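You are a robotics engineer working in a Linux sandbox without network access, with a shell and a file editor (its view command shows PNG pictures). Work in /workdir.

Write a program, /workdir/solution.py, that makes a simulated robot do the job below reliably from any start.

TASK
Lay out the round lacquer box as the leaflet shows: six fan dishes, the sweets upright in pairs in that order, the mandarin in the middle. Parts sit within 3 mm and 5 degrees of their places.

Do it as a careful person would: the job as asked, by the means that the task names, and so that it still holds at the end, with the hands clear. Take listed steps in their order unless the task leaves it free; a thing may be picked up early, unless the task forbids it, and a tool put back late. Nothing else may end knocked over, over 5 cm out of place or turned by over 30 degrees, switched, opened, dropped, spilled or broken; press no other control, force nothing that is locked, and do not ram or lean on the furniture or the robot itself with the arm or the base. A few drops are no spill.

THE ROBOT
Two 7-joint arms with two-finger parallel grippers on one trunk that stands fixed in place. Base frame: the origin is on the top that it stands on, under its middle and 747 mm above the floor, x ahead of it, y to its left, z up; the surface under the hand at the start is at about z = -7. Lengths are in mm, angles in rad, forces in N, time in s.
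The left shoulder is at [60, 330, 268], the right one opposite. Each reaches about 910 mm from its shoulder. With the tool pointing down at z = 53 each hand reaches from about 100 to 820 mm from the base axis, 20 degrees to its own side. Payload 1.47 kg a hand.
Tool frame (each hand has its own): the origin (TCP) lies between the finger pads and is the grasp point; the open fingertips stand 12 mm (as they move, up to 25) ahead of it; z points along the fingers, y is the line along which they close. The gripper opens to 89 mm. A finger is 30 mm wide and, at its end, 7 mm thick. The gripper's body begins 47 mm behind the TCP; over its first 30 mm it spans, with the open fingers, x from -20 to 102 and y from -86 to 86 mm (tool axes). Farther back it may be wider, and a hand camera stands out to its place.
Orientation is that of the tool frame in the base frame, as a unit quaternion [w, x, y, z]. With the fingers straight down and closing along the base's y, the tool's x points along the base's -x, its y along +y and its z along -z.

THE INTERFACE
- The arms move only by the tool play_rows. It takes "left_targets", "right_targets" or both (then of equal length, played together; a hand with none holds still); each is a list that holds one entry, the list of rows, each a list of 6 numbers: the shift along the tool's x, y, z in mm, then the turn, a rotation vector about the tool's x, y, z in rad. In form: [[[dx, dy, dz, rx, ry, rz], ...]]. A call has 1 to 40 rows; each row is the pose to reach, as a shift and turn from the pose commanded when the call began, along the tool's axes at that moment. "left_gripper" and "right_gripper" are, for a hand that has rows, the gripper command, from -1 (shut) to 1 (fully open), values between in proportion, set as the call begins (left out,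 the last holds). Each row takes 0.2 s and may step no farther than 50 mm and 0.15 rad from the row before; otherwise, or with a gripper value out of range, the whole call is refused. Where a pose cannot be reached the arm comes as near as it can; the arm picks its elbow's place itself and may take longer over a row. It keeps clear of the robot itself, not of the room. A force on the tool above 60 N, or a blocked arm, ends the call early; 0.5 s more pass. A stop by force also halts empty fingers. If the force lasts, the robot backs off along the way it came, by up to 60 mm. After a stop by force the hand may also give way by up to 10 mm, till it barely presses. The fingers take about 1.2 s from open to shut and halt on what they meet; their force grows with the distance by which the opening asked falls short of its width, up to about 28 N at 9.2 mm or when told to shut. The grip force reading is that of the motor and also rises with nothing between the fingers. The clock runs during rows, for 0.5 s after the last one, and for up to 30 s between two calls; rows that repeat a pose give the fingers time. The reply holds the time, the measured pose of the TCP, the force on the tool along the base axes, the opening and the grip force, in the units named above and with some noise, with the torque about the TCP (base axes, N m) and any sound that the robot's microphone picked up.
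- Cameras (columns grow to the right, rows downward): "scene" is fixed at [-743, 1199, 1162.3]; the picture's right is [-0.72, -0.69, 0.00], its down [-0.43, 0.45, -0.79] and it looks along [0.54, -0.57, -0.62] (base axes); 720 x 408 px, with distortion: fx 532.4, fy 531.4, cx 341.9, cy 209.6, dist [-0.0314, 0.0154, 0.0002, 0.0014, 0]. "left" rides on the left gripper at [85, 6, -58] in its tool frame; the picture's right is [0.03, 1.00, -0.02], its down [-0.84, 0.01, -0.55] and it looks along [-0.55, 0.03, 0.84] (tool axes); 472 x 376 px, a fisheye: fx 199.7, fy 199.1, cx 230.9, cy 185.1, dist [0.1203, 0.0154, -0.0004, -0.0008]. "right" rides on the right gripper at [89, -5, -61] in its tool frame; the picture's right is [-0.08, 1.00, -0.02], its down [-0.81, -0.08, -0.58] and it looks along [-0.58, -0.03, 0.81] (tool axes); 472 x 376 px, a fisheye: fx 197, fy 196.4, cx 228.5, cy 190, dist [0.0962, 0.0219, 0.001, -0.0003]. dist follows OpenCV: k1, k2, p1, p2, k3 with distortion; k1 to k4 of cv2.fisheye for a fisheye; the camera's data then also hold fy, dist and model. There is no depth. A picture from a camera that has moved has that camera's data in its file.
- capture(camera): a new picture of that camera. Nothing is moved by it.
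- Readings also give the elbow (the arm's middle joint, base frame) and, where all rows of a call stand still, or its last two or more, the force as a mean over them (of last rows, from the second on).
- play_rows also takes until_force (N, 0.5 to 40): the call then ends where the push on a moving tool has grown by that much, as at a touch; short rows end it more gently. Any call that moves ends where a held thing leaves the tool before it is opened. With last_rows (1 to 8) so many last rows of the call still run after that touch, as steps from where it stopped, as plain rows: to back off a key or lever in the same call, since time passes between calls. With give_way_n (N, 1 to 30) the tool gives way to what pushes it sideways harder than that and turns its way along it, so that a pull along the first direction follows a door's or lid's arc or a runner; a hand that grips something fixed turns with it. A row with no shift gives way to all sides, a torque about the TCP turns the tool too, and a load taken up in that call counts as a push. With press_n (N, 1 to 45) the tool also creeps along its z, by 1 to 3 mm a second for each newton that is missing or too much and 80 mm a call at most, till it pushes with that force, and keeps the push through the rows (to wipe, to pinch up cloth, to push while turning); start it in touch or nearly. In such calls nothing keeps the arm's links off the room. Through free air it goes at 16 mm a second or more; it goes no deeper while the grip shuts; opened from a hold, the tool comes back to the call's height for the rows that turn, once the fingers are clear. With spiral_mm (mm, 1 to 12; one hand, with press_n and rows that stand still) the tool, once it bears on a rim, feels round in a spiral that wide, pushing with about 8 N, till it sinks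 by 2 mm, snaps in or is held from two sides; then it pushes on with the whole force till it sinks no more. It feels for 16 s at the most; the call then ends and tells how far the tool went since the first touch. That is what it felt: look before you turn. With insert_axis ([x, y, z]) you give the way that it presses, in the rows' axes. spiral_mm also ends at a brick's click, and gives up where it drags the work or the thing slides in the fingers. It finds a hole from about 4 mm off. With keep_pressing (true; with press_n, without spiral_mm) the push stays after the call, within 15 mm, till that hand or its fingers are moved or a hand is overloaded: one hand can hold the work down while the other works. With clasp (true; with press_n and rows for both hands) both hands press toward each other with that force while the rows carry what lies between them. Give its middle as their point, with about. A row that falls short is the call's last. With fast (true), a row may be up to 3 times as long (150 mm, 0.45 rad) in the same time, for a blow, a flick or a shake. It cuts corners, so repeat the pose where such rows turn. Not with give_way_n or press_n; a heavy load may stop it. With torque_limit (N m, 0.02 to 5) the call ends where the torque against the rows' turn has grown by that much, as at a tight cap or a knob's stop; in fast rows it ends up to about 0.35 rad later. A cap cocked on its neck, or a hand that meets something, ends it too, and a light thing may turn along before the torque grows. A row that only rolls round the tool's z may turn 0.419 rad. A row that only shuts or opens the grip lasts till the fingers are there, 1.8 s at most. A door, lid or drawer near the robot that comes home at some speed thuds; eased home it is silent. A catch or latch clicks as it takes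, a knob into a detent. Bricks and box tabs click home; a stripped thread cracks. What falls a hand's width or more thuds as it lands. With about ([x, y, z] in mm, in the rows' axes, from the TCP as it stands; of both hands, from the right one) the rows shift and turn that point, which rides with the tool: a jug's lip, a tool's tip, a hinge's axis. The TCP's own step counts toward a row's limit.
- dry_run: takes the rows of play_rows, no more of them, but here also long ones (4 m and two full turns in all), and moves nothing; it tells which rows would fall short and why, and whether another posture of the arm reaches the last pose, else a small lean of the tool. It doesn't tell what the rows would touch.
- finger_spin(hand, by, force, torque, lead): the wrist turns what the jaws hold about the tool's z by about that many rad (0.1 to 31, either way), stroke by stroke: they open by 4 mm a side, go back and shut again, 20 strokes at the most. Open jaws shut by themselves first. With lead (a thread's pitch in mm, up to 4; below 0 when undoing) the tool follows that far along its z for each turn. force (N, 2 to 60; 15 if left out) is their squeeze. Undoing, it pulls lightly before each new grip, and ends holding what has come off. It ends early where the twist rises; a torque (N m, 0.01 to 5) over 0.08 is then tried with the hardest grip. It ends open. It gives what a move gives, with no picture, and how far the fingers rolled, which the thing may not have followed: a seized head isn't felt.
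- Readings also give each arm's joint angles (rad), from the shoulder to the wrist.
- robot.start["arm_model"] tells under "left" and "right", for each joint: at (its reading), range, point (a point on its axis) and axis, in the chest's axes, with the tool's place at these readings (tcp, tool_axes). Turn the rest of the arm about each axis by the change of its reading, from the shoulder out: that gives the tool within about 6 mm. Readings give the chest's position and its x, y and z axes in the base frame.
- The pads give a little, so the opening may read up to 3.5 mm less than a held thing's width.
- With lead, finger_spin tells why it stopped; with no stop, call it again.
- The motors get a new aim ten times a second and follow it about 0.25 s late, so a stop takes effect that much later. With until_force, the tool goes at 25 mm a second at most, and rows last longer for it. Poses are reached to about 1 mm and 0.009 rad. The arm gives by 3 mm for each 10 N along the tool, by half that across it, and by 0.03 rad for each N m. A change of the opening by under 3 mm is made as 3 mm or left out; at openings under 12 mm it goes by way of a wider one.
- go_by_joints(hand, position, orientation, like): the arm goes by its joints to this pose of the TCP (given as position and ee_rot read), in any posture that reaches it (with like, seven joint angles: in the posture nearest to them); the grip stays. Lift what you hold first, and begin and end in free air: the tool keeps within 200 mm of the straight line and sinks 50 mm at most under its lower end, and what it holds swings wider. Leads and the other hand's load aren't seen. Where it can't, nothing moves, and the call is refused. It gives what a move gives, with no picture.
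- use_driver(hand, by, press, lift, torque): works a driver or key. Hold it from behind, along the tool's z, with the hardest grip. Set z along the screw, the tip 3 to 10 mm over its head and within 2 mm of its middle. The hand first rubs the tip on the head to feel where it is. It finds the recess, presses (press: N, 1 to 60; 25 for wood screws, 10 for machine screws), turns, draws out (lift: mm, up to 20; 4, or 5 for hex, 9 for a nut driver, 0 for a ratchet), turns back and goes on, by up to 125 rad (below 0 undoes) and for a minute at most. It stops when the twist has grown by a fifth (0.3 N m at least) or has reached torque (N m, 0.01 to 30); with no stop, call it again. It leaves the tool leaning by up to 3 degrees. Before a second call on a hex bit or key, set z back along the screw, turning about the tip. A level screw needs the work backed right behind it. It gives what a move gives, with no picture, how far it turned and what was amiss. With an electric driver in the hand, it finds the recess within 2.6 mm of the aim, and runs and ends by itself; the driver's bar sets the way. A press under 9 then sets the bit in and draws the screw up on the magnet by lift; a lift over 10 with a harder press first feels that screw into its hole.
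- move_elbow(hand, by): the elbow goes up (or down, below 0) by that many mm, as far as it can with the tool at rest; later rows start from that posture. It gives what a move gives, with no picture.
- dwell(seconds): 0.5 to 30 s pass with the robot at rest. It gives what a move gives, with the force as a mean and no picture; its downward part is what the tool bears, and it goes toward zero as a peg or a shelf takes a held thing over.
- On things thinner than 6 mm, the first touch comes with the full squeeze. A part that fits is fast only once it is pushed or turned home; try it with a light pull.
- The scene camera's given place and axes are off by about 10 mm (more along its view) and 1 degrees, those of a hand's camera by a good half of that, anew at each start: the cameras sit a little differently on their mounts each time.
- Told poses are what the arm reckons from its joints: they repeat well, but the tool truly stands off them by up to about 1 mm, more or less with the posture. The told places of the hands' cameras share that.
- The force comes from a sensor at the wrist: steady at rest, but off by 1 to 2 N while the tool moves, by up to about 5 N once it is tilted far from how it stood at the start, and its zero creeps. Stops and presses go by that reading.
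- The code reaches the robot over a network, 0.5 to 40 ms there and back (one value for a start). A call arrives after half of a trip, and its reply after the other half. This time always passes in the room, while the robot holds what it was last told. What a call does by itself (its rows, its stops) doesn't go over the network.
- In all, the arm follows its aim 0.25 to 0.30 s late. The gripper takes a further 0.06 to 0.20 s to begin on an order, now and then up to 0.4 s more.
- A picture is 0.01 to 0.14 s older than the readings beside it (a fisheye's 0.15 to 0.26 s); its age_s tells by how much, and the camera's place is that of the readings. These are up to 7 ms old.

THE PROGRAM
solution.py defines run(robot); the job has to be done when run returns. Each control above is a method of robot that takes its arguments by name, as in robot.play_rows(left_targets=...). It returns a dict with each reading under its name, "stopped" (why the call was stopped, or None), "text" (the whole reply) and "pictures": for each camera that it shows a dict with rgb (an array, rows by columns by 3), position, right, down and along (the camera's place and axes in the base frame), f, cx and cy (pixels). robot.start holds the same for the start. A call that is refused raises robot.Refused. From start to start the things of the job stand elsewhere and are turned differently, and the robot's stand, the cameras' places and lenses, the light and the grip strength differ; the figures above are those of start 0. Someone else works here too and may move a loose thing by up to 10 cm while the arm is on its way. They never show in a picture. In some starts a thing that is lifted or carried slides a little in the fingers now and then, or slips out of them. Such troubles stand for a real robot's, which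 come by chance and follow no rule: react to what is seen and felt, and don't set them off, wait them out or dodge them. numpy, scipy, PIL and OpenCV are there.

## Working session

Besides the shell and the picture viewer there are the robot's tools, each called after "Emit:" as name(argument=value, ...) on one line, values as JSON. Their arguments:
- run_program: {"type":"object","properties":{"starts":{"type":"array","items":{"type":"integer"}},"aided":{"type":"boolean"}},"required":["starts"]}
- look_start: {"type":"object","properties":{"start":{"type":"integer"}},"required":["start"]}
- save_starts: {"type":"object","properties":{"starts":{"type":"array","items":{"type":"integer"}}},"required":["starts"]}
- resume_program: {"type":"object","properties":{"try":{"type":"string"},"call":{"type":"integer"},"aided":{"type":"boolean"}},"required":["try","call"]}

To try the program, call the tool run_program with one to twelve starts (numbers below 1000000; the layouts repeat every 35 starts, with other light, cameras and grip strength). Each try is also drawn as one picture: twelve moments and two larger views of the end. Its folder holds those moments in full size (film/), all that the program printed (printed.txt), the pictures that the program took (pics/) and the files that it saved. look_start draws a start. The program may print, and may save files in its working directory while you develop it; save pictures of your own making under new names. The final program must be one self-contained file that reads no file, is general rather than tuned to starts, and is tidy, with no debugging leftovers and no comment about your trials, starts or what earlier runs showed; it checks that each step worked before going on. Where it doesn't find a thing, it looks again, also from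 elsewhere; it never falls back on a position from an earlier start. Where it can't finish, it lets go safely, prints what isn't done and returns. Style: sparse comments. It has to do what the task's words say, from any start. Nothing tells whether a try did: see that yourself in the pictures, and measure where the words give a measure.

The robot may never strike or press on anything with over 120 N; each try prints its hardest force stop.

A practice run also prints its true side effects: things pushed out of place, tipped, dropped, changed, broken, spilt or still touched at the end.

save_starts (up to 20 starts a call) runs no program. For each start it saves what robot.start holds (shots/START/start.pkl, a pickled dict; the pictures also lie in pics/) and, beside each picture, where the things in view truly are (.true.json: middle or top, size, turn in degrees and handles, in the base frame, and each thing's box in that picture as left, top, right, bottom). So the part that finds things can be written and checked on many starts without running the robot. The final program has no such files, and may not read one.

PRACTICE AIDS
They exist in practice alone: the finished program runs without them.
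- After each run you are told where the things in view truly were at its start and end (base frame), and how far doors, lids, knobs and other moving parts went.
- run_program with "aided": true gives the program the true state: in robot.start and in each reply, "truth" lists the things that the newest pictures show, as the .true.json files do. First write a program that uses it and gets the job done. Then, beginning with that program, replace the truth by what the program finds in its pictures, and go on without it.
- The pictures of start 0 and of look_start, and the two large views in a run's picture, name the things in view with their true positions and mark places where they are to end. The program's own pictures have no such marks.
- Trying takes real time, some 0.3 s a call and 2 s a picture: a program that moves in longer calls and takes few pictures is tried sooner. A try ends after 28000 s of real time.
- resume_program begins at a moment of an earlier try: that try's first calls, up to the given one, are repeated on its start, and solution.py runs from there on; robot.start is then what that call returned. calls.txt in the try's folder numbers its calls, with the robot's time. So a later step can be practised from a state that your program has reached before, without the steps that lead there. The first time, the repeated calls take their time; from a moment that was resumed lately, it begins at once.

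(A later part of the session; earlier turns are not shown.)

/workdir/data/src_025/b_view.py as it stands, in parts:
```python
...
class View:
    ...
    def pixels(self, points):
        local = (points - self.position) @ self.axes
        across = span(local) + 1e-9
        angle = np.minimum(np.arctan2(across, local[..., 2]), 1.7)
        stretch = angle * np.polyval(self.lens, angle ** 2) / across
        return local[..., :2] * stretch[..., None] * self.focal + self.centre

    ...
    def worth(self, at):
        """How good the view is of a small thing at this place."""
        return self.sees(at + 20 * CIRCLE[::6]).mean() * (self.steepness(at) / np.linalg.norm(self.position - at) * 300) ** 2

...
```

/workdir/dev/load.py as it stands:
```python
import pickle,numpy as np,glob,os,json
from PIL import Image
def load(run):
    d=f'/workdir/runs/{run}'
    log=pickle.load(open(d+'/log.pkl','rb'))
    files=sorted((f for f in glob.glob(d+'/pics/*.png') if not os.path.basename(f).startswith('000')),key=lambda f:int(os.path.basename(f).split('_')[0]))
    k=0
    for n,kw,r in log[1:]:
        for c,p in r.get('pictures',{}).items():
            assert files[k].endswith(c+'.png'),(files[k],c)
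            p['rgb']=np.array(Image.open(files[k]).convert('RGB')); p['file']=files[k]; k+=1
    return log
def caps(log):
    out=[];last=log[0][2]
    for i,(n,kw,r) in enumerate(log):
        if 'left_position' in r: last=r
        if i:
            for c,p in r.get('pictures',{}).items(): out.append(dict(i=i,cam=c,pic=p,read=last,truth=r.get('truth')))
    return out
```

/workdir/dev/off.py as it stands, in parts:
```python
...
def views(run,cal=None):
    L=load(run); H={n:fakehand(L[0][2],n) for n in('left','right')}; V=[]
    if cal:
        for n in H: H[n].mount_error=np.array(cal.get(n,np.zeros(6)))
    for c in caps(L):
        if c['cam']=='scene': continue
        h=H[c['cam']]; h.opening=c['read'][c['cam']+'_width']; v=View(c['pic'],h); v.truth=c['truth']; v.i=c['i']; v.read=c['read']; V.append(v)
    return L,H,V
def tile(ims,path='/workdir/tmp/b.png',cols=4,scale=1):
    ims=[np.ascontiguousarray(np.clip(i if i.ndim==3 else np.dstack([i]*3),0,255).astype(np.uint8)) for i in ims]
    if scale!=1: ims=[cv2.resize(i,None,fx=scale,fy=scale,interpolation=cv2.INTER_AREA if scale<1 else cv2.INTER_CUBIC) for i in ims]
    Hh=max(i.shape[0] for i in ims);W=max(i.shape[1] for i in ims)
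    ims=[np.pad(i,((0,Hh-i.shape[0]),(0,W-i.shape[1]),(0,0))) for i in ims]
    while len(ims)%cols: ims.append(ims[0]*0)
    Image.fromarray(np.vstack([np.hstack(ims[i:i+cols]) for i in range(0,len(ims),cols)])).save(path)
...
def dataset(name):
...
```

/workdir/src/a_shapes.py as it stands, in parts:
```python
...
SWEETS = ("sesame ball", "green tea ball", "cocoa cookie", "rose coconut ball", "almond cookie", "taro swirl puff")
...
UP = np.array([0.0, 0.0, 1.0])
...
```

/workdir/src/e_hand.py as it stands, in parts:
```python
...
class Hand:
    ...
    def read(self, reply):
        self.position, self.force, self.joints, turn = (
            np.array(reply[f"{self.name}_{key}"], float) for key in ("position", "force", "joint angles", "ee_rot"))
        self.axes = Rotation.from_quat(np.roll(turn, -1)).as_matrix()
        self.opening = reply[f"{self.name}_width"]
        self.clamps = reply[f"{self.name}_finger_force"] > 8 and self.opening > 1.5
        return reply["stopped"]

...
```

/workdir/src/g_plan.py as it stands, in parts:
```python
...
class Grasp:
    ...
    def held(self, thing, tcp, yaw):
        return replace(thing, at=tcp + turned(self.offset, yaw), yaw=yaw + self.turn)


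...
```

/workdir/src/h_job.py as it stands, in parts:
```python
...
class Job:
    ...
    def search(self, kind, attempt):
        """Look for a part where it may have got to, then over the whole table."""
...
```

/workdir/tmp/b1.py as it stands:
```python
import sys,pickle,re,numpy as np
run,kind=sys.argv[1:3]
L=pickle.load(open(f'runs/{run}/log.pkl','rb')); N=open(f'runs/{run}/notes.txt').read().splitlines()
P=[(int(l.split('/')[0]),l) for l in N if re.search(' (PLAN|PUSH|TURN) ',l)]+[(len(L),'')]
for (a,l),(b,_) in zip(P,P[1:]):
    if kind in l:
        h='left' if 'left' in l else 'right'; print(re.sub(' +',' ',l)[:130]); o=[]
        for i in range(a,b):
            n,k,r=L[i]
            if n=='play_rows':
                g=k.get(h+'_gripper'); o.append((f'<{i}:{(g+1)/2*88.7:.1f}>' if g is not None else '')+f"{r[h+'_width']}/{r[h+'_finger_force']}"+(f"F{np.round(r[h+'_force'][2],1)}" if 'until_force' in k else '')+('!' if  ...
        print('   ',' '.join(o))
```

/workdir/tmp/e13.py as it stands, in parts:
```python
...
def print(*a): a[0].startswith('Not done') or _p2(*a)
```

View /workdir/runs/034_start31/film.png

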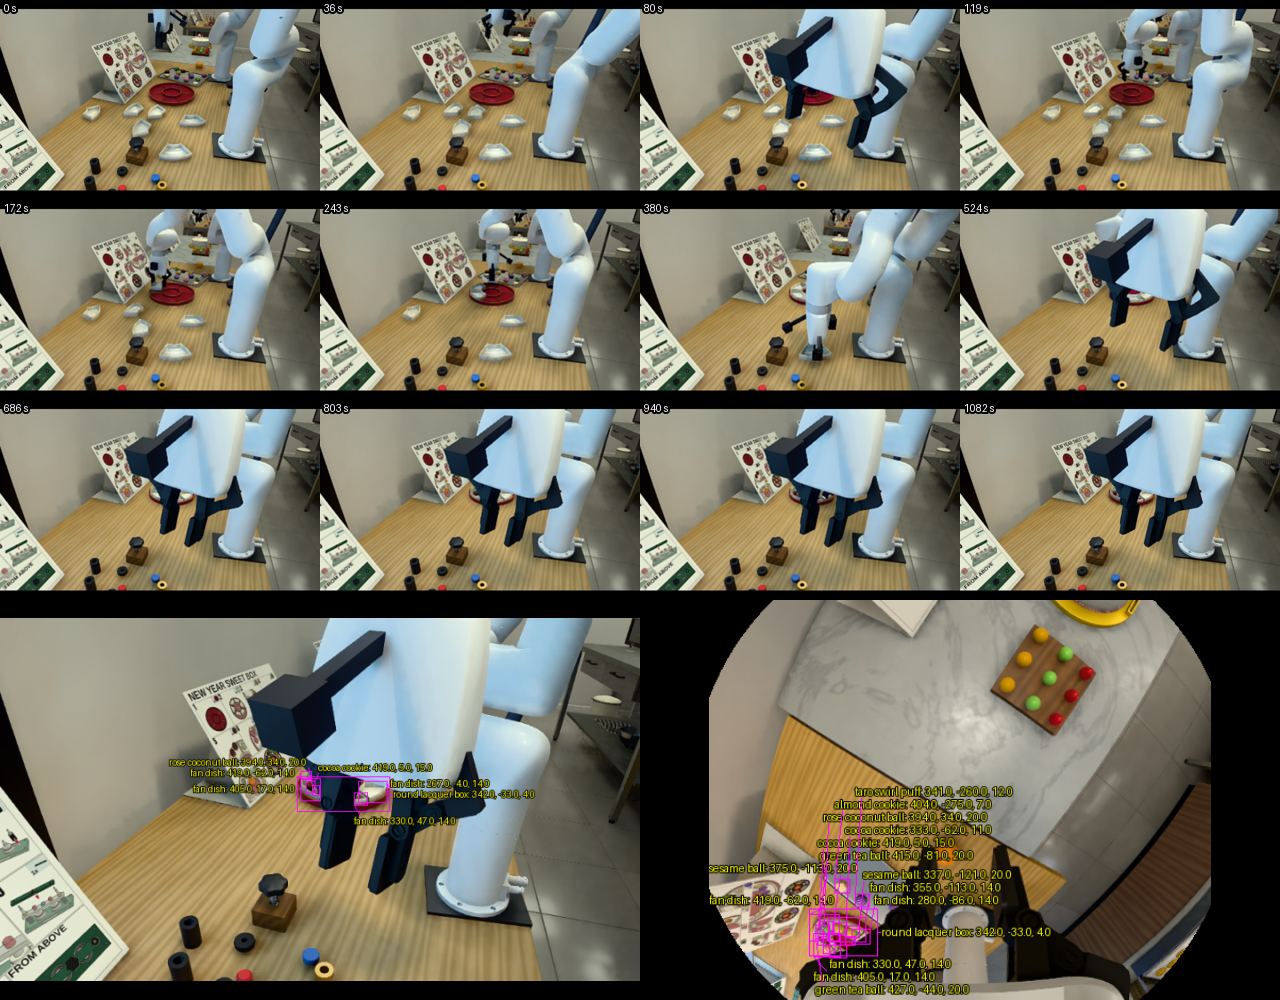

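```bash
cd /workdir && W=170 ./nt 034_start20 | grep -A300 "PLAN cocoa" | grep -v "track dish\| box True\|track green" | cut -c1-165 | head -75; python tmp/b1.py 034_start20 "PLAN cocoa"; grep -h "detect cocoa" runs/034_start31/notes.txt | cut -c1-500
```

```text
468/p65 PLAN cocoa right 1.26 [316.3 -231.6 37.5 0.7 0.] (2, -1) [441. 73.1 46.9 1. 0.] [-8. 0. -33.3] 45.92
472/p66 track cocoa True 1.00 0.62 1.02 E[-0. 0.5 0.1]
472/p66 track cocoa True 1.00 0.75 0.95 E[0.4 0.5 0.1]
474/p66 lower 1.62 [0.1 -0.5 0.6] None
476/p66 grip 27.92 27.90 1.20
478/p66 STOP stop16 the held thing left the tool; the commanded pose is now the measured one [0.5 -0.3 0.5]
478/p66 PRINT Trying again: stop16 the held thing left the tool; the commanded pose is now the measured one
481/p66 lower 0.32 [0.5 -0.4 0.4] None
483/p66 grip 33.02 33.50 0.10
491/p68 detect cocoa cookie (array([312.4, -238.5, 4.2]), 150) unseen ['t1.00[447.2 -149.3 4.2]', 'c1.00E[-0. 0.4 0.1]', 't1.00[321.5 -164.1 4.2]', 'r1.00E[1.4 -0.7 
492/p68 PLAN cocoa right 1.27 [369.8 -205.3 37.5 3.7 0.] (2, -1) [441. 73.1 46.9 4.2 0.] [8. 0. -33.3] 45.92
498/p69 track taro True 1.00 0.48 0.62 
498/p69 track almon True 1.00 0.37 0.20 
498/p69 track cocoa True 1.00 0.84 0.94 E[-0.3 0.4 0.1]
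500/p69 lower -0.08 [0.3 -0.5 0.2] None
502/p69 grip 27.92 27.90 0.50
506/p70 held (array([-0.1, -0.4, 0.2]), 0)
507/p70 lower -0.20 [0.7 -0.4 0.6] None
510/p70 lower 4.20 [0.4 -0.5 0.8] stop4
513/p70 grip 33.02 32.80 0.00
518/p71 track cocoa True 1.00 1.30 0.91 E[-0.7 -0.3 -0.2]
518/p71 MISS cocoa (2, -1) True [-0.9 0.9] E[-0.7 -0.3 -0.2]
519/p71 PUSH cocoa right 0.45 [464.5 60.6 40.9 3.3 0.] (2, -1) [466.3 59.3 40.9 3.3 0.] [8. -19. -29.] 69.82
523/p72 track cocoa True 1.00 1.25 0.86 E[-0.5 -0.3 -0.2]
523/p72 MISS cocoa (2, -1) True [-0.8 0.8] E[-0.5 -0.3 -0.2]
526/p72 lower 5.51 [0.5 -0.5 1.] stop4
526/p72 PRINT Trying again: the fingers met something beside the cocoa cookie
534/p74 detect cocoa cookie (array([445.5, 64.7, 11.8]), 150) unseen ['t1.00[447.2 -149.3 4.2]', 't1.00[321. -164.4 4.2]', 'r1.00E[1.4 -0.7 0.1]', 'r0.93E[1.6 0.7 0.
538/p74 PUSH cocoa left 0.75 [464.9 64.9 41. 4.9 0.] (2, -1) [467. 64. 41. 4.9 0.] [8. -19. -29.] 69.82
542/p75 track cocoa True 1.00 1.65 0.93 E[-0.7 0.6 0.4]
542/p75 MISS cocoa (2, -1) True [-0.8 1.1] E[-0.7 0.6 0.4]
545/p75 lower 4.30 [-0.3 -0.6 1.7] stop4 
545/p75 PRINT Trying again: the fingers met something beside the cocoa cookie
553/p77 detect cocoa cookie (array([445.3, 65.6, 12.3]), 150) unseen ['t1.00[447.2 -149.3 4.2]', 't1.00[321. -164.4 4.2]', 'r1.00E[1.4 -0.7 0.3]', 'r0.93E[1.6 0.7 0.
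554/p77 PLAN cocoa left 3.16 [347.9 -81.2 37.5 2.4 0.] (2, 1) [434.6 91.6 46.9 2.6 0.] [8. 0. -33.3] 45.92
558/p78 track sesam True 1.00 2.13 0.43 E[0.6 1.1 0.2]
558/p78 track sesam True 1.00 2.07 0.39 E[-0.5 1.1 0.2]
558/p78 track cocoa False 0.53 
561/p79 track sesam True 1.00 2.06 0.43 E[0.4 1.2 0.2]
561/p79 track sesam True 1.00 2.04 0.41 E[-0.6 1.1 0.2]
561/p79 track cocoa False 0.38 
561/p79 PRINT Trying again: the cocoa cookie is not where it was
569/p81 detect cocoa cookie (array([348.9, -73.3, 4.2]), 150) unseen ['r1.00E[1.4 -0.7 0.3]', 'r0.93E[1.6 0.7 0.3]', 't1.00[447.9 -149.2 4.2]', 't1.00[321.4 -165.3 4
570/p81 PLAN cocoa left 1.32 [316.4 72.8 41.3 4.7 0.] (2, 1) [434.6 91.6 46.9 5.7 0.] [-8. 0. -33.3] 45.92
574/p82 track cocoa False 0.87 0.05 
577/p83 track cocoa False 0.71 6.32 0.11 
577/p83 PRINT Trying again: the cocoa cookie is not where it was
585/p85 detect cocoa cookie (array([322. , 78.2, 7.8]), 150) unseen ['r1.00E[1.4 -0.7 0.3]', 'r0.93E[1.6 0.7 0.3]', 't1.00[447.9 -149.2 4.2]', 't1.00[321.4 -165.3 4.
587/p85 straighten [0.5 -0.6 -0. 2.4 -0. 1.1 0.]
588/p85 PLAN cocoa left 5.61 [441.7 101.6 46.9 2.6 0.3] (2, 1) [430.9 99.2 48.4 2.6 0.3] [-0. 0. -34.9] 39.92
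592/p86 track cocoa True 0.93 1.57 0.90 E[-0.2 -0.3 0.3]
592/p86 track cocoa True 1.00 1.59 0.90 E[0.7 0.9 0.5] TILT180
594/p86 lower 0.21 [0.1 -1. 0.4] None
596/p86 grip 27.92 29.20 3.60
599/p87 held (array([-4.7, 7.1, -33.2]), 174)
600/p87 lower 0.44 [0.4 -0.6 0.2] None
602/p87 lower 7.34 [-0.1 -0.6 1.1] stop5 
607/p87 lower 5.74 [0.2 -0.3 1.1] stop5 
610/p87 grip 33.02 32.80 0.00
615/p88 track cocoa True 0.90 1.63 0.86 E[0.3 0. 0.5]
615/p88 track cocoa True 0.92 1.66 0.90 E[0.4 -0.1 0.7] TILT180
615/p88 MISS cocoa (2, 1) True [-4.8 -8.3] E[0.4 -0.1 0.7] TILT180
616/p88 PUSH cocoa left 5.84 [461.7 68.3 43.4 5.4 0.3] (2, -1) [464.8 68.6 43.4 5.4 0.3] [4.5 -19. -31.] 69.82
620/p89 track cocoa True 0.94 3.02 0.91 E[-0.6 0.5 0.1] TILT180
620/p89 track cocoa True 0.86 1.64 0.82 E[-0.5 0.4 -0.1]
620/p89 MISS cocoa (2, -1) True [-2.3 -2.3] E[-0.5 0.4 -0.1]
622/p89 lower 0.06 [0.4 -0.7 1.1] None
628/p90 track cocoa True 0.94 3.02 0.90 E[0.3 1.4 0.2] TILT180
628/p90 track cocoa True 0.83 1.72 0.83 E[0.3 0.7 0.]
628/p90 MISS cocoa (2, -1) True [-0.2 -2.7] E[0.3 0.7 0.]
630/p90 straighten [0.5 -0.6 -0. 2.4 -0. 1.1 0.]
630/p90 PRINT Trying again: no grasp is in reach
633/p90 straighten [0.5 -0.6 -0. 2.4 -0. 1.1 0.]
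633/p90 PRINT Trying again: no grasp is in reach
635/p90 straighten [0.5 -0.6 -0. 2.4 -0. 1.1 0.]
468/p65 PLAN cocoa right 1.26 [ 316.3 -231.6 37.5 0.7 0. ] (2, -1) [441. 73.1 46.9 1. 0. ] [ -8. 0. -33.3] 45.92
    88.8/0.0 <471:45.9>46.4/0.0 46.4/0.1 46.4/0.0F0.6 <475:27.9>27.9/1.5 27.9/1.2 27.9/0.8 27.6/0.0! 27.6/0.0 27.6/0.0F0.3 27.6/0.1F0.4 <482:33.0>33.5/0.1 33.5/0.1 33.5/0.0 33.5/0.2 <487:88.7>88.4/0.1 88.4/0.1
492/p68 PLAN cocoa right 1.27 [ 369.8 -205.3 37.5 3.7 0. ] (2, -1) [441. 73.1 46.9 4.2 0. ] [ 8. 0. -33.3] 45.92
    88.4/0.0 88.4/0.0 88.4/0.0 <497:45.9>45.6/0.1 45.6/0.3 45.6/0.3F0.2 <501:27.9>27.9/1.0 27.9/0.5 27.9/0.6 27.9/0.3 27.9/1.1 27.9/1.2F0.6 27.9/1.8F0.6! 28.3/1.9F1.1! 27.9/1.1F0.8! 27.9/0.4 <512:33.0>32.8/0.0 32.8/0.0 32.8/0.0 32.8/0.1 32.8/0.0
554/p77 PLAN cocoa left 3.16 [347.9 -81.2 37.5 2.4 0. ] (2, 1) [434.6 91.6 46.9 2.6 0. ] [ 8. 0. -33.3] 45.92
    88.8/0.0 <557:45.9>46.4/0.1 46.4/0.1 46.4/0.1 46.4/0.1 <565:88.7>88.4/0.0 88.4/0.0
570/p81 PLAN cocoa left 1.32 [316.4 72.8 41.3 4.7 0. ] (2, 1) [434.6 91.6 46.9 5.7 0. ] [ -8. 0. -33.3] 45.92
    88.4/0.1 <573:45.9>45.6/0.0 45.6/0.0 45.6/0.1 45.6/0.0 <581:88.7>88.8/0.0 88.8/0.0 88.8/0.2
588/p85 PLAN cocoa left 5.61 [441.7 101.6 46.9 2.6 0.3] (2, 1) [430.9 99.2 48.4 2.6 0.3] [ -0. 0. -34.9] 39.92
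    88.8/0.1 <591:39.9>39.6/0.0 39.6/0.1 39.6/0.1F0.4 <595:27.9>29.2/3.3 29.2/3.6 27.6/0.0 27.6/0.1 27.6/0.1F0.2 27.6/0.2F1.1! 27.6/0.1F1.1! 27.6/0.1 27.6/0.1 27.6/0.1F0.1! 27.6/0.1F0.9! 27.6/0.1F1.1! 27.6/0.0 <609:33.0>32.8/0.0 32.8/0.0 32.8/0.2 32.8/0.0 32.8/0.1
456/p68 detect cocoa cookie (array([ 415.2, -343.6,    4.3]), 150) unseen  ['t1.00[ 250.4 -286.4    4.3]', 'r0.85E[-1.7 -1.7  0.6]', 'r1.00E[-0.1  0.5  0.6]', 'a0.92E[-2.4  2.6  0.6]', 't1.00[ 339.9 -260.1    4.3]', 'a1.00[ 403.8 -274.6    4.3]', 'c0.97[ 289.1 -233.2    4.3]']
```

```bash
cd /workdir && cat > tmp/b3.py <<'E'
import sys,pickle,re,numpy as np,glob,os
seen=set()
for run in sorted(glob.glob('runs/0[23]*')):
    if not os.path.exists(run+'/log.pkl') or not os.path.exists(run+'/notes.txt'): continue
    L=pickle.load(open(f'{run}/log.pkl','rb')); N=open(f'{run}/notes.txt').read().splitlines()
    P=[(int(re.match(r'\d+',l)[0]),l) for l in N if re.search(' PLAN ',l)]; ev=[]
    for i,(n,k,r) in enumerate(L):
        if n=='play_rows' and 'left the tool' in (r.get('stopped') or '') and 'until_force' not in k:
            h='left' if 'left_targets' in k else 'right'
            if np.abs(k[h+'_targets']).max()<3: continue
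            j=max(j for j in range(i) if h+'_gripper' in L[j][1]); j=max(q for q in range(j,i) if L[q][0]=='play_rows' and np.abs(L[q][1][h+'_targets']).max()<.01)
            pl=[l for a,l in P if a<i]
            ev.append(f"#{len(pl)} {pl[-1].split()[2] if pl else ''} call+{i-j} dt{r['clock']-L[j][2]['clock']:.1f} d{np.round(np.array(r[h+'_position'])-L[j][2][h+'_position'])} {r['stopped'][11:17]}")
    print(run[5:],len(P),' | '.join(ev))
E
python tmp/b3.py
```

```text
020_start0 0 #0  call+2 dt1.0 d[-0.  0. 32.] row 3  | #0  call+2 dt1.4 d[-0. -0. 40.] row 5 
020_start71 0 
020_start75 0 #0  call+2 dt1.4 d[-0.  0. 40.] row 5  | #0  call+2 dt0.8 d[-0.  1.  4.] row 1 
021_start0 0 #0  call+1 dt1.7 d[-0. -0. 30.] row 4 
021_start12 0 #0  call+3 dt4.1 d[ 0.  0. -0.] row 11 | #0  call+3 dt4.4 d[ 0.  0. -0.] row 11
021_start71 0 #0  call+3 dt4.2 d[-1.  0. -0.] row 11
021_start75 0 
022_start15 0 
022_start28 0 
022_start30 0 
022_start4 0 #0  call+1 dt0.7 d[-0. -0.  3.] row 3  | #0  call+1 dt1.0 d[-0.  0.  6.] row 4 
023_start0 0 
023_start12 0 #0  call+2 dt3.4 d[-0.  1. -0.] row 6  | #0  call+2 dt3.3 d[-0.  0. -0.] row 6 
023_start15 0 #0  call+1 dt0.8 d[ 0. -0.  1.] row 1  | #0  call+1 dt0.5 d[0. 0. 1.] row 1  | #0  call+1 dt0.6 d[-0.  0.  1.] row 1 
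023_start28 0 #0  call+1 dt0.9 d[-0.  0.  7.] row 3 
023_start30 0 
023_start32 0 
023_start4 0 
023_start9 0 #0  call+2 dt3.2 d[ 1.  0. -0.] row 6 
024_start0 23 
024_start1 21 
024_start4 24 
024_start7 20 
025_start1 20 
025_start10 24 
025_start13 19 
025_start15 24 #4 dish call+1 dt1.6 d[-0.  0. 44.] row 5 
025_start24 29 #9 dish call+2 dt3.2 d[ 0. 24. 46.] row 4 
025_start29 6 #5 dish call+29 dt49.3 d[  57. -128.   80.] row 18
025_start3 20 
025_start30 19 #1 dish call+2 dt3.5 d[104.  23.  43.] row 7 
025_start33 19 
025_start5 20 
026_start4 0 
027_start4 0 
028_start4 0 
029_start0 0 
029_start1 0 
029_start2 0 
029_start3 0 
030_start24 0 
030_start30 0 
031_start24 0 
031_start3 0 
032_start11 22 
032_start15 23 #4 dish call+1 dt1.2 d[ 0.  0. 44.] row 5 
032_start23 16 
032_start24 22 #1 dish call+1 dt1.4 d[ 0.  0. 46.] row 5  | #7 dish call+1 dt1.5 d[ 0.  0. 46.] row 5 
032_start29 23 
032_start30 21 
033_start0 12 #5 cocoa call+2 dt3.1 d[-0.  0. -1.] row 6  | #6 cocoa call+2 dt3.0 d[-0.  0.  0.] row 6  | #10 almon call+2 dt3.1 d[-0.  0. -0.] row 6 
033_start7 12 
034_start14 19 
034_start17 20 
034_start18 21 
034_start20 25 #12 green call+2 dt3.2 d[92. 87. 42.] row 6  | #14 cocoa call+2 dt5.1 d[125. 305.  44.] row 16
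034_start21 20 #4 dish call+1 dt1.7 d[-0. -1. 46.] row 5 
034_start22 21 
034_start25 20 
034_start26 23 
034_start27 19 
034_start31 16 
034_start6 20 
034_start8 23 
```

```bash
cd /workdir && cat dev/off.py; cat tmp/v1.py; python - <<'E'
import pickle
L=pickle.load(open('runs/034_start20/log.pkl','rb'))
T=[r for n,k,r in L if n=='capture'][85]['truth']
for t in T:
    if 'cocoa' in t['name']: print(t)
E
```

```text
# offline harness: loads src modules and builds Views from logs
import sys,glob,pickle,types; sys.path.insert(0,'/workdir/dev')
from load import *
from PIL import Image
for _f in sorted(glob.glob('/workdir/src/*.py')): exec(compile(open(_f).read(),_f,'exec'),globals())
np.set_printoptions(precision=2,suppress=True,linewidth=190)
def fakehand(start,name):
    q=start[name+'_ee_rot']; R=Rotation.from_quat([*q[1:],q[0]]).as_matrix(); p,A=camera_place(start['pictures'][name])
    return types.SimpleNamespace(name=name,mount=(R.T@(p-start[name+'_position']),R.T@A),mount_error=np.zeros(6),opening=88.7,base=np.array([60,330 if name=='left' else -330,0.]),wood=np.zeros(2),table=-5.0)
def views(run,cal=None):
    L=load(run); H={n:fakehand(L[0][2],n) for n in('left','right')}; V=[]
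    if cal:
        for n in H: H[n].mount_error=np.array(cal.get(n,np.zeros(6)))
    for c in caps(L):
        if c['cam']=='scene': continue
        h=H[c['cam']]; h.opening=c['read'][c['cam']+'_width']; v=View(c['pic'],h); v.truth=c['truth']; v.i=c['i']; v.read=c['read']; V.append(v)
    return L,H,V
def tile(ims,path='/workdir/tmp/b.png',cols=4,scale=1):
    ims=[np.ascontiguousarray(np.clip(i if i.ndim==3 else np.dstack([i]*3),0,255).astype(np.uint8)) for i in ims]
    if scale!=1: ims=[cv2.resize(i,None,fx=scale,fy=scale,interpolation=cv2.INTER_AREA if scale<1 else cv2.INTER_CUBIC) for i in ims]
    Hh=max(i.shape[0] for i in ims);W=max(i.shape[1] for i in ims)
    ims=[np.pad(i,((0,Hh-i.shape[0]),(0,W-i.shape[1]),(0,0))) for i in ims]
    while len(ims)%cols: ims.append(ims[0]*0)
    Image.fromarray(np.vstack([np.hstack(ims[i:i+cols]) for i in range(0,len(ims),cols)])).save(path)
def cal011(s):
    c=pickle.load(open('/workdir/tmp/cal.pkl','rb')); return {n:c[s,n][:6] for n in('left','right') if (s,n) in c}
def setup011(s):
    c=pickle.load(open('/workdir/tmp/cal2.pkl','rb')); L,H,V=views(f'011_start{s}',{n:c[s,n][:6] for n in('left','right') if (s,n) in c})
    x=c.get((s,'left'),c[s,'right']); B=Box(x[6:9],x[9],x[10])
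    for n in H: H[n].wood=wood_chroma([v for v in V if v.hand.name==n],B)
    S=[v for n in H for v in [w for w in V if w.hand.name==n][:3]]
    return L,H,V,S,B
def truths(V,key):
    out=[]
    for v in V:
        for t in v.truth or []:
            if any(k in t['name'] for k in key) and 'centre' in t and not any(o['name']==t['name'] and np.hypot(*(np.array(o['centre'])-t['centre'])[:2])<5 for o in out): out.append(t)
    return out
def dish_truth(t):
    s=t['size'][0]/106.4; yaw=np.radians(t['yaw']+90); return Thing('dish',np.r_[t['centre'][:2],t['foot_top_z'][0]]+(DISH_MIDDLE-79.3)*s*unit(yaw),yaw)
def obj(d):
    if d is None: return None
    d=dict(d); return globals()[d.pop('cls')](**d)
def dataset(name):
    D=pickle.load(open(f'/workdir/data/{name}.pkl' if os.path.exists(f'/workdir/data/{name}.pkl') else f'/workdir/runs/{name}/data.pkl','rb')); L=load(name); H={n:types.SimpleNamespace(**h) for n,h in D['hands'].items()}; V=[]
    for v in D['views']:
        h=H[v['hand']]; h.opening=v['opening']; r=L[v['i']][2]; w=View(r['pictures'][h.name],h); w.truth=r.get('truth'); w.i=v['i']; V.append(w)
    for k in('hand','track','box','detect'):
        for e in D[k]:
            e['n']=e['v'][0]+1; e['v']=[V[i] for i in e['v']]
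            for f in('was','now','box'):
                if f in e: e[f]=obj(e[f])
            for f in('past','things','held'):
                if f in e: e[f]=[obj(x) for x in e[f]]
        D[k]=[types.SimpleNamespace(**e) for e in D[k]]
    D['views']=V; D['log']=L; D['hands']=H
    return types.SimpleNamespace(**D)
def overlay(v,pts,crop=None,zoom=3,colors=((0,255,0),(255,0,255),(0,200,255)),mask=True):
    im=v.rgb*(0.6+0.4*v.unhidden[...,None]) if mask else v.rgb
    im=cv2.resize(im,None,fx=zoom,fy=zoom,interpolation=cv2.INTER_CUBIC); P=[]
    for p,c in zip(pts,colors):
        q=(v.pixels(p)+0.5)*zoom-0.5; P.append(q)
        for x,y in q: cv2.circle(im,(int(round(x)),int(round(y))),1,c,-1)
    if crop:
        c=(P[0].min(0)+P[0].max(0))/2; w,h=crop if isinstance(crop,tuple) else (crop,crop)
        im=cv2.getRectSubPix(np.clip(im,0,255).astype(np.uint8),(w,h),(float(c[0]),float(c[1])))
    return im
def sil(t,v): return t.at+silhouette(t,v)[0] if t.kind!='dish' else t.at+t.scale*turned(RIM_POINTS,t.yaw)
def runs(*a): return sorted(f for x in a for f in os.listdir('/workdir/runs') if f==x or f.startswith(x) and '_' not in x)
exec(open('/workdir/dev/off.py').read())
D=dataset('032_start15'); ims=[]
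for n in (124,128,129,130,131,132,134,136):
    v=D.views[n-1]
    for t in v.truth:
        if 'rose' in t['name'] and (t['tilt'] or n==124 and t['centre'][1]<-600):
            c=v.pixels(np.array(t['centre'])-v.hand.table*UP)
            im=cv2.getRectSubPix(v.rgb.astype(np.uint8),(90,90),(float(c[0]),float(c[1]))); ims.append(im)
tile(ims,scale=4)
{'name': 'cocoa cookie', 'centre': [446.0, 65.0, 14.0], 'size': [32.0, 32.0, 17.0], 'yaw': 29.0, 'tilt': 0, 'foot_top_z': [6.0, 23.0]}
{'name': 'cocoa cookie', 'centre': [441.0, 101.0, 14.0], 'size': [32.0, 32.0, 17.0], 'yaw': 132.0, 'tilt': 180, 'foot_top_z': [6.0, 23.0]}
```

```bash
cd /workdir && cat > tmp/v2.py <<'E'
exec(open('/workdir/dev/off.py').read())
ims=[]
def crop(v,at,mm=26,px=210):
    c=v.pixels(at); d=np.linalg.norm(at-v.position); r=int(mm/d*v.focal[0]*1.05)
    return cv2.resize(cv2.getRectSubPix(v.rgb.astype(np.uint8),(2*r,2*r),(float(c[0]),float(c[1]))),(px,px),interpolation=cv2.INTER_CUBIC)
D=dataset('034_start20')
for kind in SWEETS:
    e=min([e for e in D.track if e.was.kind==kind and e.ok and e.was.place is None],key=lambda e:-e.v[0].worth(e.now.at)); ims.append(crop(e.v[0],e.now.at+12*UP))
for kind in SWEETS:
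    e=[e for e in D.box if e.held and e.held[0].kind==kind and e.held[0].at[2]>30][0]; ims.append(crop(e.v[0],e.held[0].at+12*UP))
for n in (86,88,89): ims.append(crop(D.views[n-1],np.array([441,97,22.])))
D=dataset('032_start15')
for n in (128,129,132):
    v=D.views[n-1]
    ims+=[crop(v,np.array(t['centre'])-v.hand.table*UP) for t in v.truth if 'rose' in t['name'] and t['tilt']]
tile(ims,cols=6)
E
python tmp/v2.py
```

```text
(no output)
```

View /workdir/tmp/b.png

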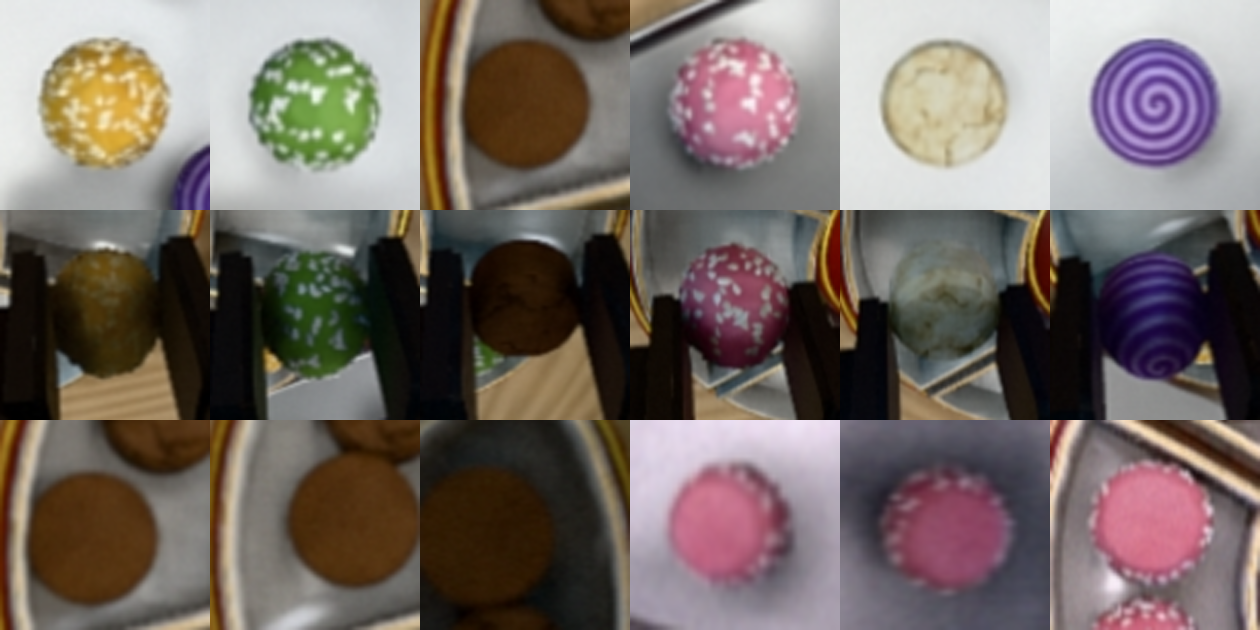

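```bash
cd /workdir && python - <<'E'
import pickle,glob,os
for run in sorted(glob.glob('runs/0[23]*')):
    if not os.path.exists(run+'/log.pkl'): continue
    L=pickle.load(open(run+'/log.pkl','rb')); o=[]
    for i,(n,k,r) in enumerate(L):
        if n=='capture':
            for t in r.get('truth') or []:
                if t.get('tilt',0)>8 and 'dish' not in t['name']:
                    s=f"{t['name'][:4]} T{t['tilt']} {[int(x) for x in t['centre']]} h{t['foot_top_z'][1]-t['foot_top_z'][0]:.0f}"
                    if not o or o[-1][1]!=s: o.append((i,s))
    if o: print(run,' | '.join(f'{i} {s}' for i,s in o[:7]))
E
W=170 ./nt 034_start20 | grep -A16 "PLAN green" | grep -v "track dish\| box True" | cut -c1-165 | grep -A9 -B3 STOP; W=150 ./nt 034_start20 | grep "PRINT\|PLAN\|TURN" | cut -c1-110 | head -16
```

```text
runs/020_start75 202 gree T122 [245, -537, 8] h43 | 232 gree T122 [245, -537, 8] h44 | 236 gree T122 [245, -537, 8] h43 | 249 gree T122 [245, -537, 8] h44 | 253 gree T122 [245, -537, 8] h43 | 266 gree T122 [245, -537, 8] h44 | 270 gree T122 [245, -537, 8] h43
runs/032_start15 782 rose T180 [348, -585, 9] h25 | 819 rose T180 [320, -422, 48] h25 | 831 rose T180 [320, -422, 16] h25 | 844 rose T180 [324, -423, 16] h25 | 857 rose T180 [321, -423, 16] h26 | 973 rose T180 [191, -460, 16] h26 | 1082 rose T180 [217, -332, 16] h26
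runs/032_start23 709 almo T50 [356, -334, 24] h41
runs/034_start20 488 coco T180 [436, 91, 14] h17 | 518 coco T180 [437, 97, 14] h17 | 531 coco T180 [440, 100, 14] h17 | 550 coco T180 [441, 101, 14] h17 | 599 coco T174 [427, 91, 18] h21 | 615 coco T180 [433, 91, 14] h17 | 628 coco T180 [434, 91, 14] h17
398/p58 track green True 0.90 0.44 0.44 E[-0.1 0.1 0.1]
400/p58 lower -0.64 [0.3 -0.1 0.] None
404/p58 grip 25.92 26.40 1.00
406/p58 STOP stop6 the held thing left the tool; the commanded pose is now the measured one [0.3 -0.3 0.]
406/p58 PRINT Trying again: stop6 the held thing left the tool; the commanded pose is now the measured one
411/p58 lower 0.86 [0. 0. 2.8] None
413/p58 grip 31.02 31.20 0.00
423/p60 detect green tea ball (array([267.9, -150.9, 4.2]), 150) unseen ['t1.00[447.2 -149.3 4.2]', 'r0.90E[1.4 -0.1 0.1]', 'r0.99E[1.1 -0.4 0.1]', 'c1.00E[-0.1 0.3 
425/p60 PLAN green left 1.03 [260.8 -153.1 39.1 4.6 0.] (1, 1) [431.4 9.3 46.4 4.8 0.] [-8. 0. -34.9] 43.92
430/p61 track taro True 1.00 1.22 0.57 
430/p61 track almon True 0.89 0.96 0.14 E[-0.6 1. 0.3]
430/p61 track green True 0.92 0.47 0.36 E[0.6 0.6 0.3]
432/p61 lower -0.18 [-0.1 -1. 0.8] None
86/p22 PLAN dish left 0.37 [392.5 268.3 34.4 5.1 0.] (2,) [437.5 81.5 42.4 5.6 0.] [0. 1.1 -34.4] 74.55
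109/p25 PLAN dish left 0.45 [387.7 432.6 34.4 3. 0.] (5,) [285.7 25.8 42.8 2.9 0.] [0. 1.1 -34.4] 74.55
140/p27 PRINT Trying again: the dish does not go into its place
158/p29 PLAN dish left 0.50 [392.4 431.6 34.4 3.1 0.] (1,) [424.4 3.5 42.4 4.8 0.] [0. 1.1 -34.4] 74.55
181/p32 PLAN dish left 0.59 [585.2 416.1 34.4 1.6 0.] (3,) [374. 133.7 42.6 3.5 0.] [0. -1.1 -34.4] 74.55
208/p35 PLAN dish left 2.80 [478. 250.8 36.9 4.7 0.2] (0,) [345. -25.6 45.7 3.9 0.2] [-3.3 1.1 -36.9] 74.55
232/p38 PLAN dish right 2.96 [211.6 273.6 38.2 4.8 0.3] (5,) [287. 23. 45.6 4.1 0.3] [-3.8 -1.1 -38.2] 74.55
259/p41 PLAN dish left 3.64 [149.7 447.8 34.8 4. -0.5] None [282. 453.7 34.8 4.7 -0.5] [6. -1.1 -34.8] 74.55
282/p43 PLAN dish left 0.30 [284.8 448.4 34.4 4.8 0.] (4,) [299.9 105.7 41.8 4.8 0.] [0. -1.1 -34.4] 74.55
306/p46 PLAN sesam right 0.70 [356.3 -132.5 39.1 2.6 0.] (0, -1) [338.5 -25.4 47.4 2.1 0.] [8. 0. -34.9] 43.92
330/p49 PLAN sesam right 0.81 [362.9 -278.3 39.1 2.1 0.] (0, 1) [358.3 -28.5 46.3 2.3 0.] [-8. 0. -34.9] 43.92
356/p52 PLAN green right 0.63 [242.1 -203. 39.1 2.8 0.] (1, -1) [418.7 -6.4 46.1 3.2 0.] [8. 0. -34.9] 43.92
394/p57 PLAN green right 0.70 [260.5 -154.1 39.1 2.8 0.] (1, 1) [431.4 9.3 46.4 3.4 0.] [-8. 0. -34.9] 43.92
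406/p58 PRINT Trying again: stop6 the held thing left the tool; the commanded pose is now the measured one
425/p60 PLAN green left 1.03 [260.8 -153.1 39.1 4.6 0.] (1, 1) [431.4 9.3 46.4 4.8 0.] [-8. 0. -34.9] 43.92
468/p65 PLAN cocoa right 1.26 [316.3 -231.6 37.5 0.7 0.] (2, -1) [441. 73.1 46.9 1. 0.] [-8. 0. -33.3] 45.92
```

```bash
cd /workdir && for s in 18 6 17; do echo == $s; W=150 ./nt 034_start$s | grep "PRINT\|PLAN\|TURN\|PUSH\|MISS\|dry" | awk '/no grasp/{c++} {a[NR]=$0} /no grasp/&&c==1{for(i=NR-11;i<=NR;i++)print a[i]}' | cut -c1-135; done
```

```text
== 18
651/p91 PUSH almon right 4.80 [131.7 -15.2 41. 3.9 0.2] (4, 1) [129.6 -16.4 41. 3.9 0.2] [7.4 17.8 -30.3] 65.69
655/p92 MISS almon (4, 1) True [-1.8 0.9] 
663/p93 MISS almon (4, 1) True [0.1 1.5] 
664/p93 PLAN almon right 1.94 [360.5 -323.6 36.9 5.7 0.] (4, -1) [152.7 13.9 44.5 3.2 0.] [-8. 0. -32.9] 44.03
687/p96 MISS almon (4, -1) True [-2.4 2.3] E[-0.6 -0.8 -0.6]
688/p96 PUSH almon right 2.57 [134.1 41.3 35.2 5.5 0.5] (4, -1) [131.7 44.8 35.2 5.5 0.5] [4.3 -29.3 -24.7] 88.70
692/p97 MISS almon (4, -1) True [-2.5 2.2] E[-0.5 -0.9 -0.2]
698/p97 PRINT Trying again: the arm fell short
703/p97 PUSH almon right 3.56 [147.8 36.2 42.1 5.4 0.7] (4, -1) [145.8 40. 42.1 5.4 0.7] [-2.7 -17.8 -31.2] 65.69
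708/p98 MISS almon (4, -1) True [-2.3 2.8] E[-0.3 -0.7 0.]
716/p99 MISS almon (4, -1) True [-0.4 1.3] E[-0.8 -0.4 -0.]
719/p99 PRINT Trying again: no grasp is in reach
== 6
928/p154 MISS sesam (0, 1) True [0. 0.3] E[-0.7 -0.2 1.2]
931/p155 MISS green (1, -1) True [-0.4 0.3] E[-1.5 -1.2 1.4]
934/p156 MISS green (1, 1) True [-1.4 -0.3] E[-0.5 1.1 2.]
937/p157 MISS cocoa (2, -1) True [-0.3 -1.9] E[-0.5 -0.6 0.4]
940/p158 MISS cocoa (2, 1) True [-0.5 -0.4] E[0. 0.2 1.5]
943/p159 MISS rose (3, -1) True [-1.2 0.9] E[-0.8 -0.1 0.8]
946/p160 MISS rose (3, 1) True [-1.4 -0.3] E[-1. 0.2 0.5]
949/p161 MISS almon (4, -1) True [-0.3 -1.3] 
952/p162 MISS almon (4, 1) True [-0.6 -0.7] E[-1.2 -1.2 0.7]
955/p163 MISS manda () True [0.5 0.3] 
958/p164 MISS cocoa (2, -1) True [-0.4 -1.9] E[-0.7 -0.4 0.8]
961/p164 PRINT Trying again: no grasp is in reach
== 17
561/p83 PUSH rose right 0.11 [306.1 -94.3 48.7 2.7 0.] (3, 1) [304.9 -90.4 48.7 2.7 0.] [0. 22.1 -37.2] 69.15
565/p84 MISS rose (3, 1) True [-2. -0.8] E[-0.3 -0.5 -0.5]
573/p85 MISS rose (3, 1) True [0.3 -0.4] E[0.2 -0.4 -0.4]
574/p85 PLAN almon right 1.32 [346.7 -450.5 37.4 4.8 0.] (4, 1) [245.7 -148. 46. 3.3 0.] [8. 0. -33.3] 45.61
597/p88 MISS almon (4, 1) True [-4.2 0.8] 
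598/p88 PUSH almon right 4.47 [222.5 -152.8 40.2 4.1 0.] (4, 1) [219.2 -153.6 40.2 4.1 0.] [8. 18.8 -29.] 69.15
602/p89 MISS almon (4, 1) True [-4.3 0.9] 
610/p90 MISS almon (4, 1) True [-1.9 2.7] 
611/p90 PUSH almon right 4.66 [226.8 -140.6 40.3 3.4 0.] (4, 1) [224.3 -139.2 40.3 3.3 0.] [8. 18.8 -29.] 69.15
614/p91 MISS almon (4, 1) True [-1.9 2.9] 
623/p92 MISS almon (4, 1) True [-0.7 3.5] 
625/p92 PRINT Trying again: no grasp is in reach
```

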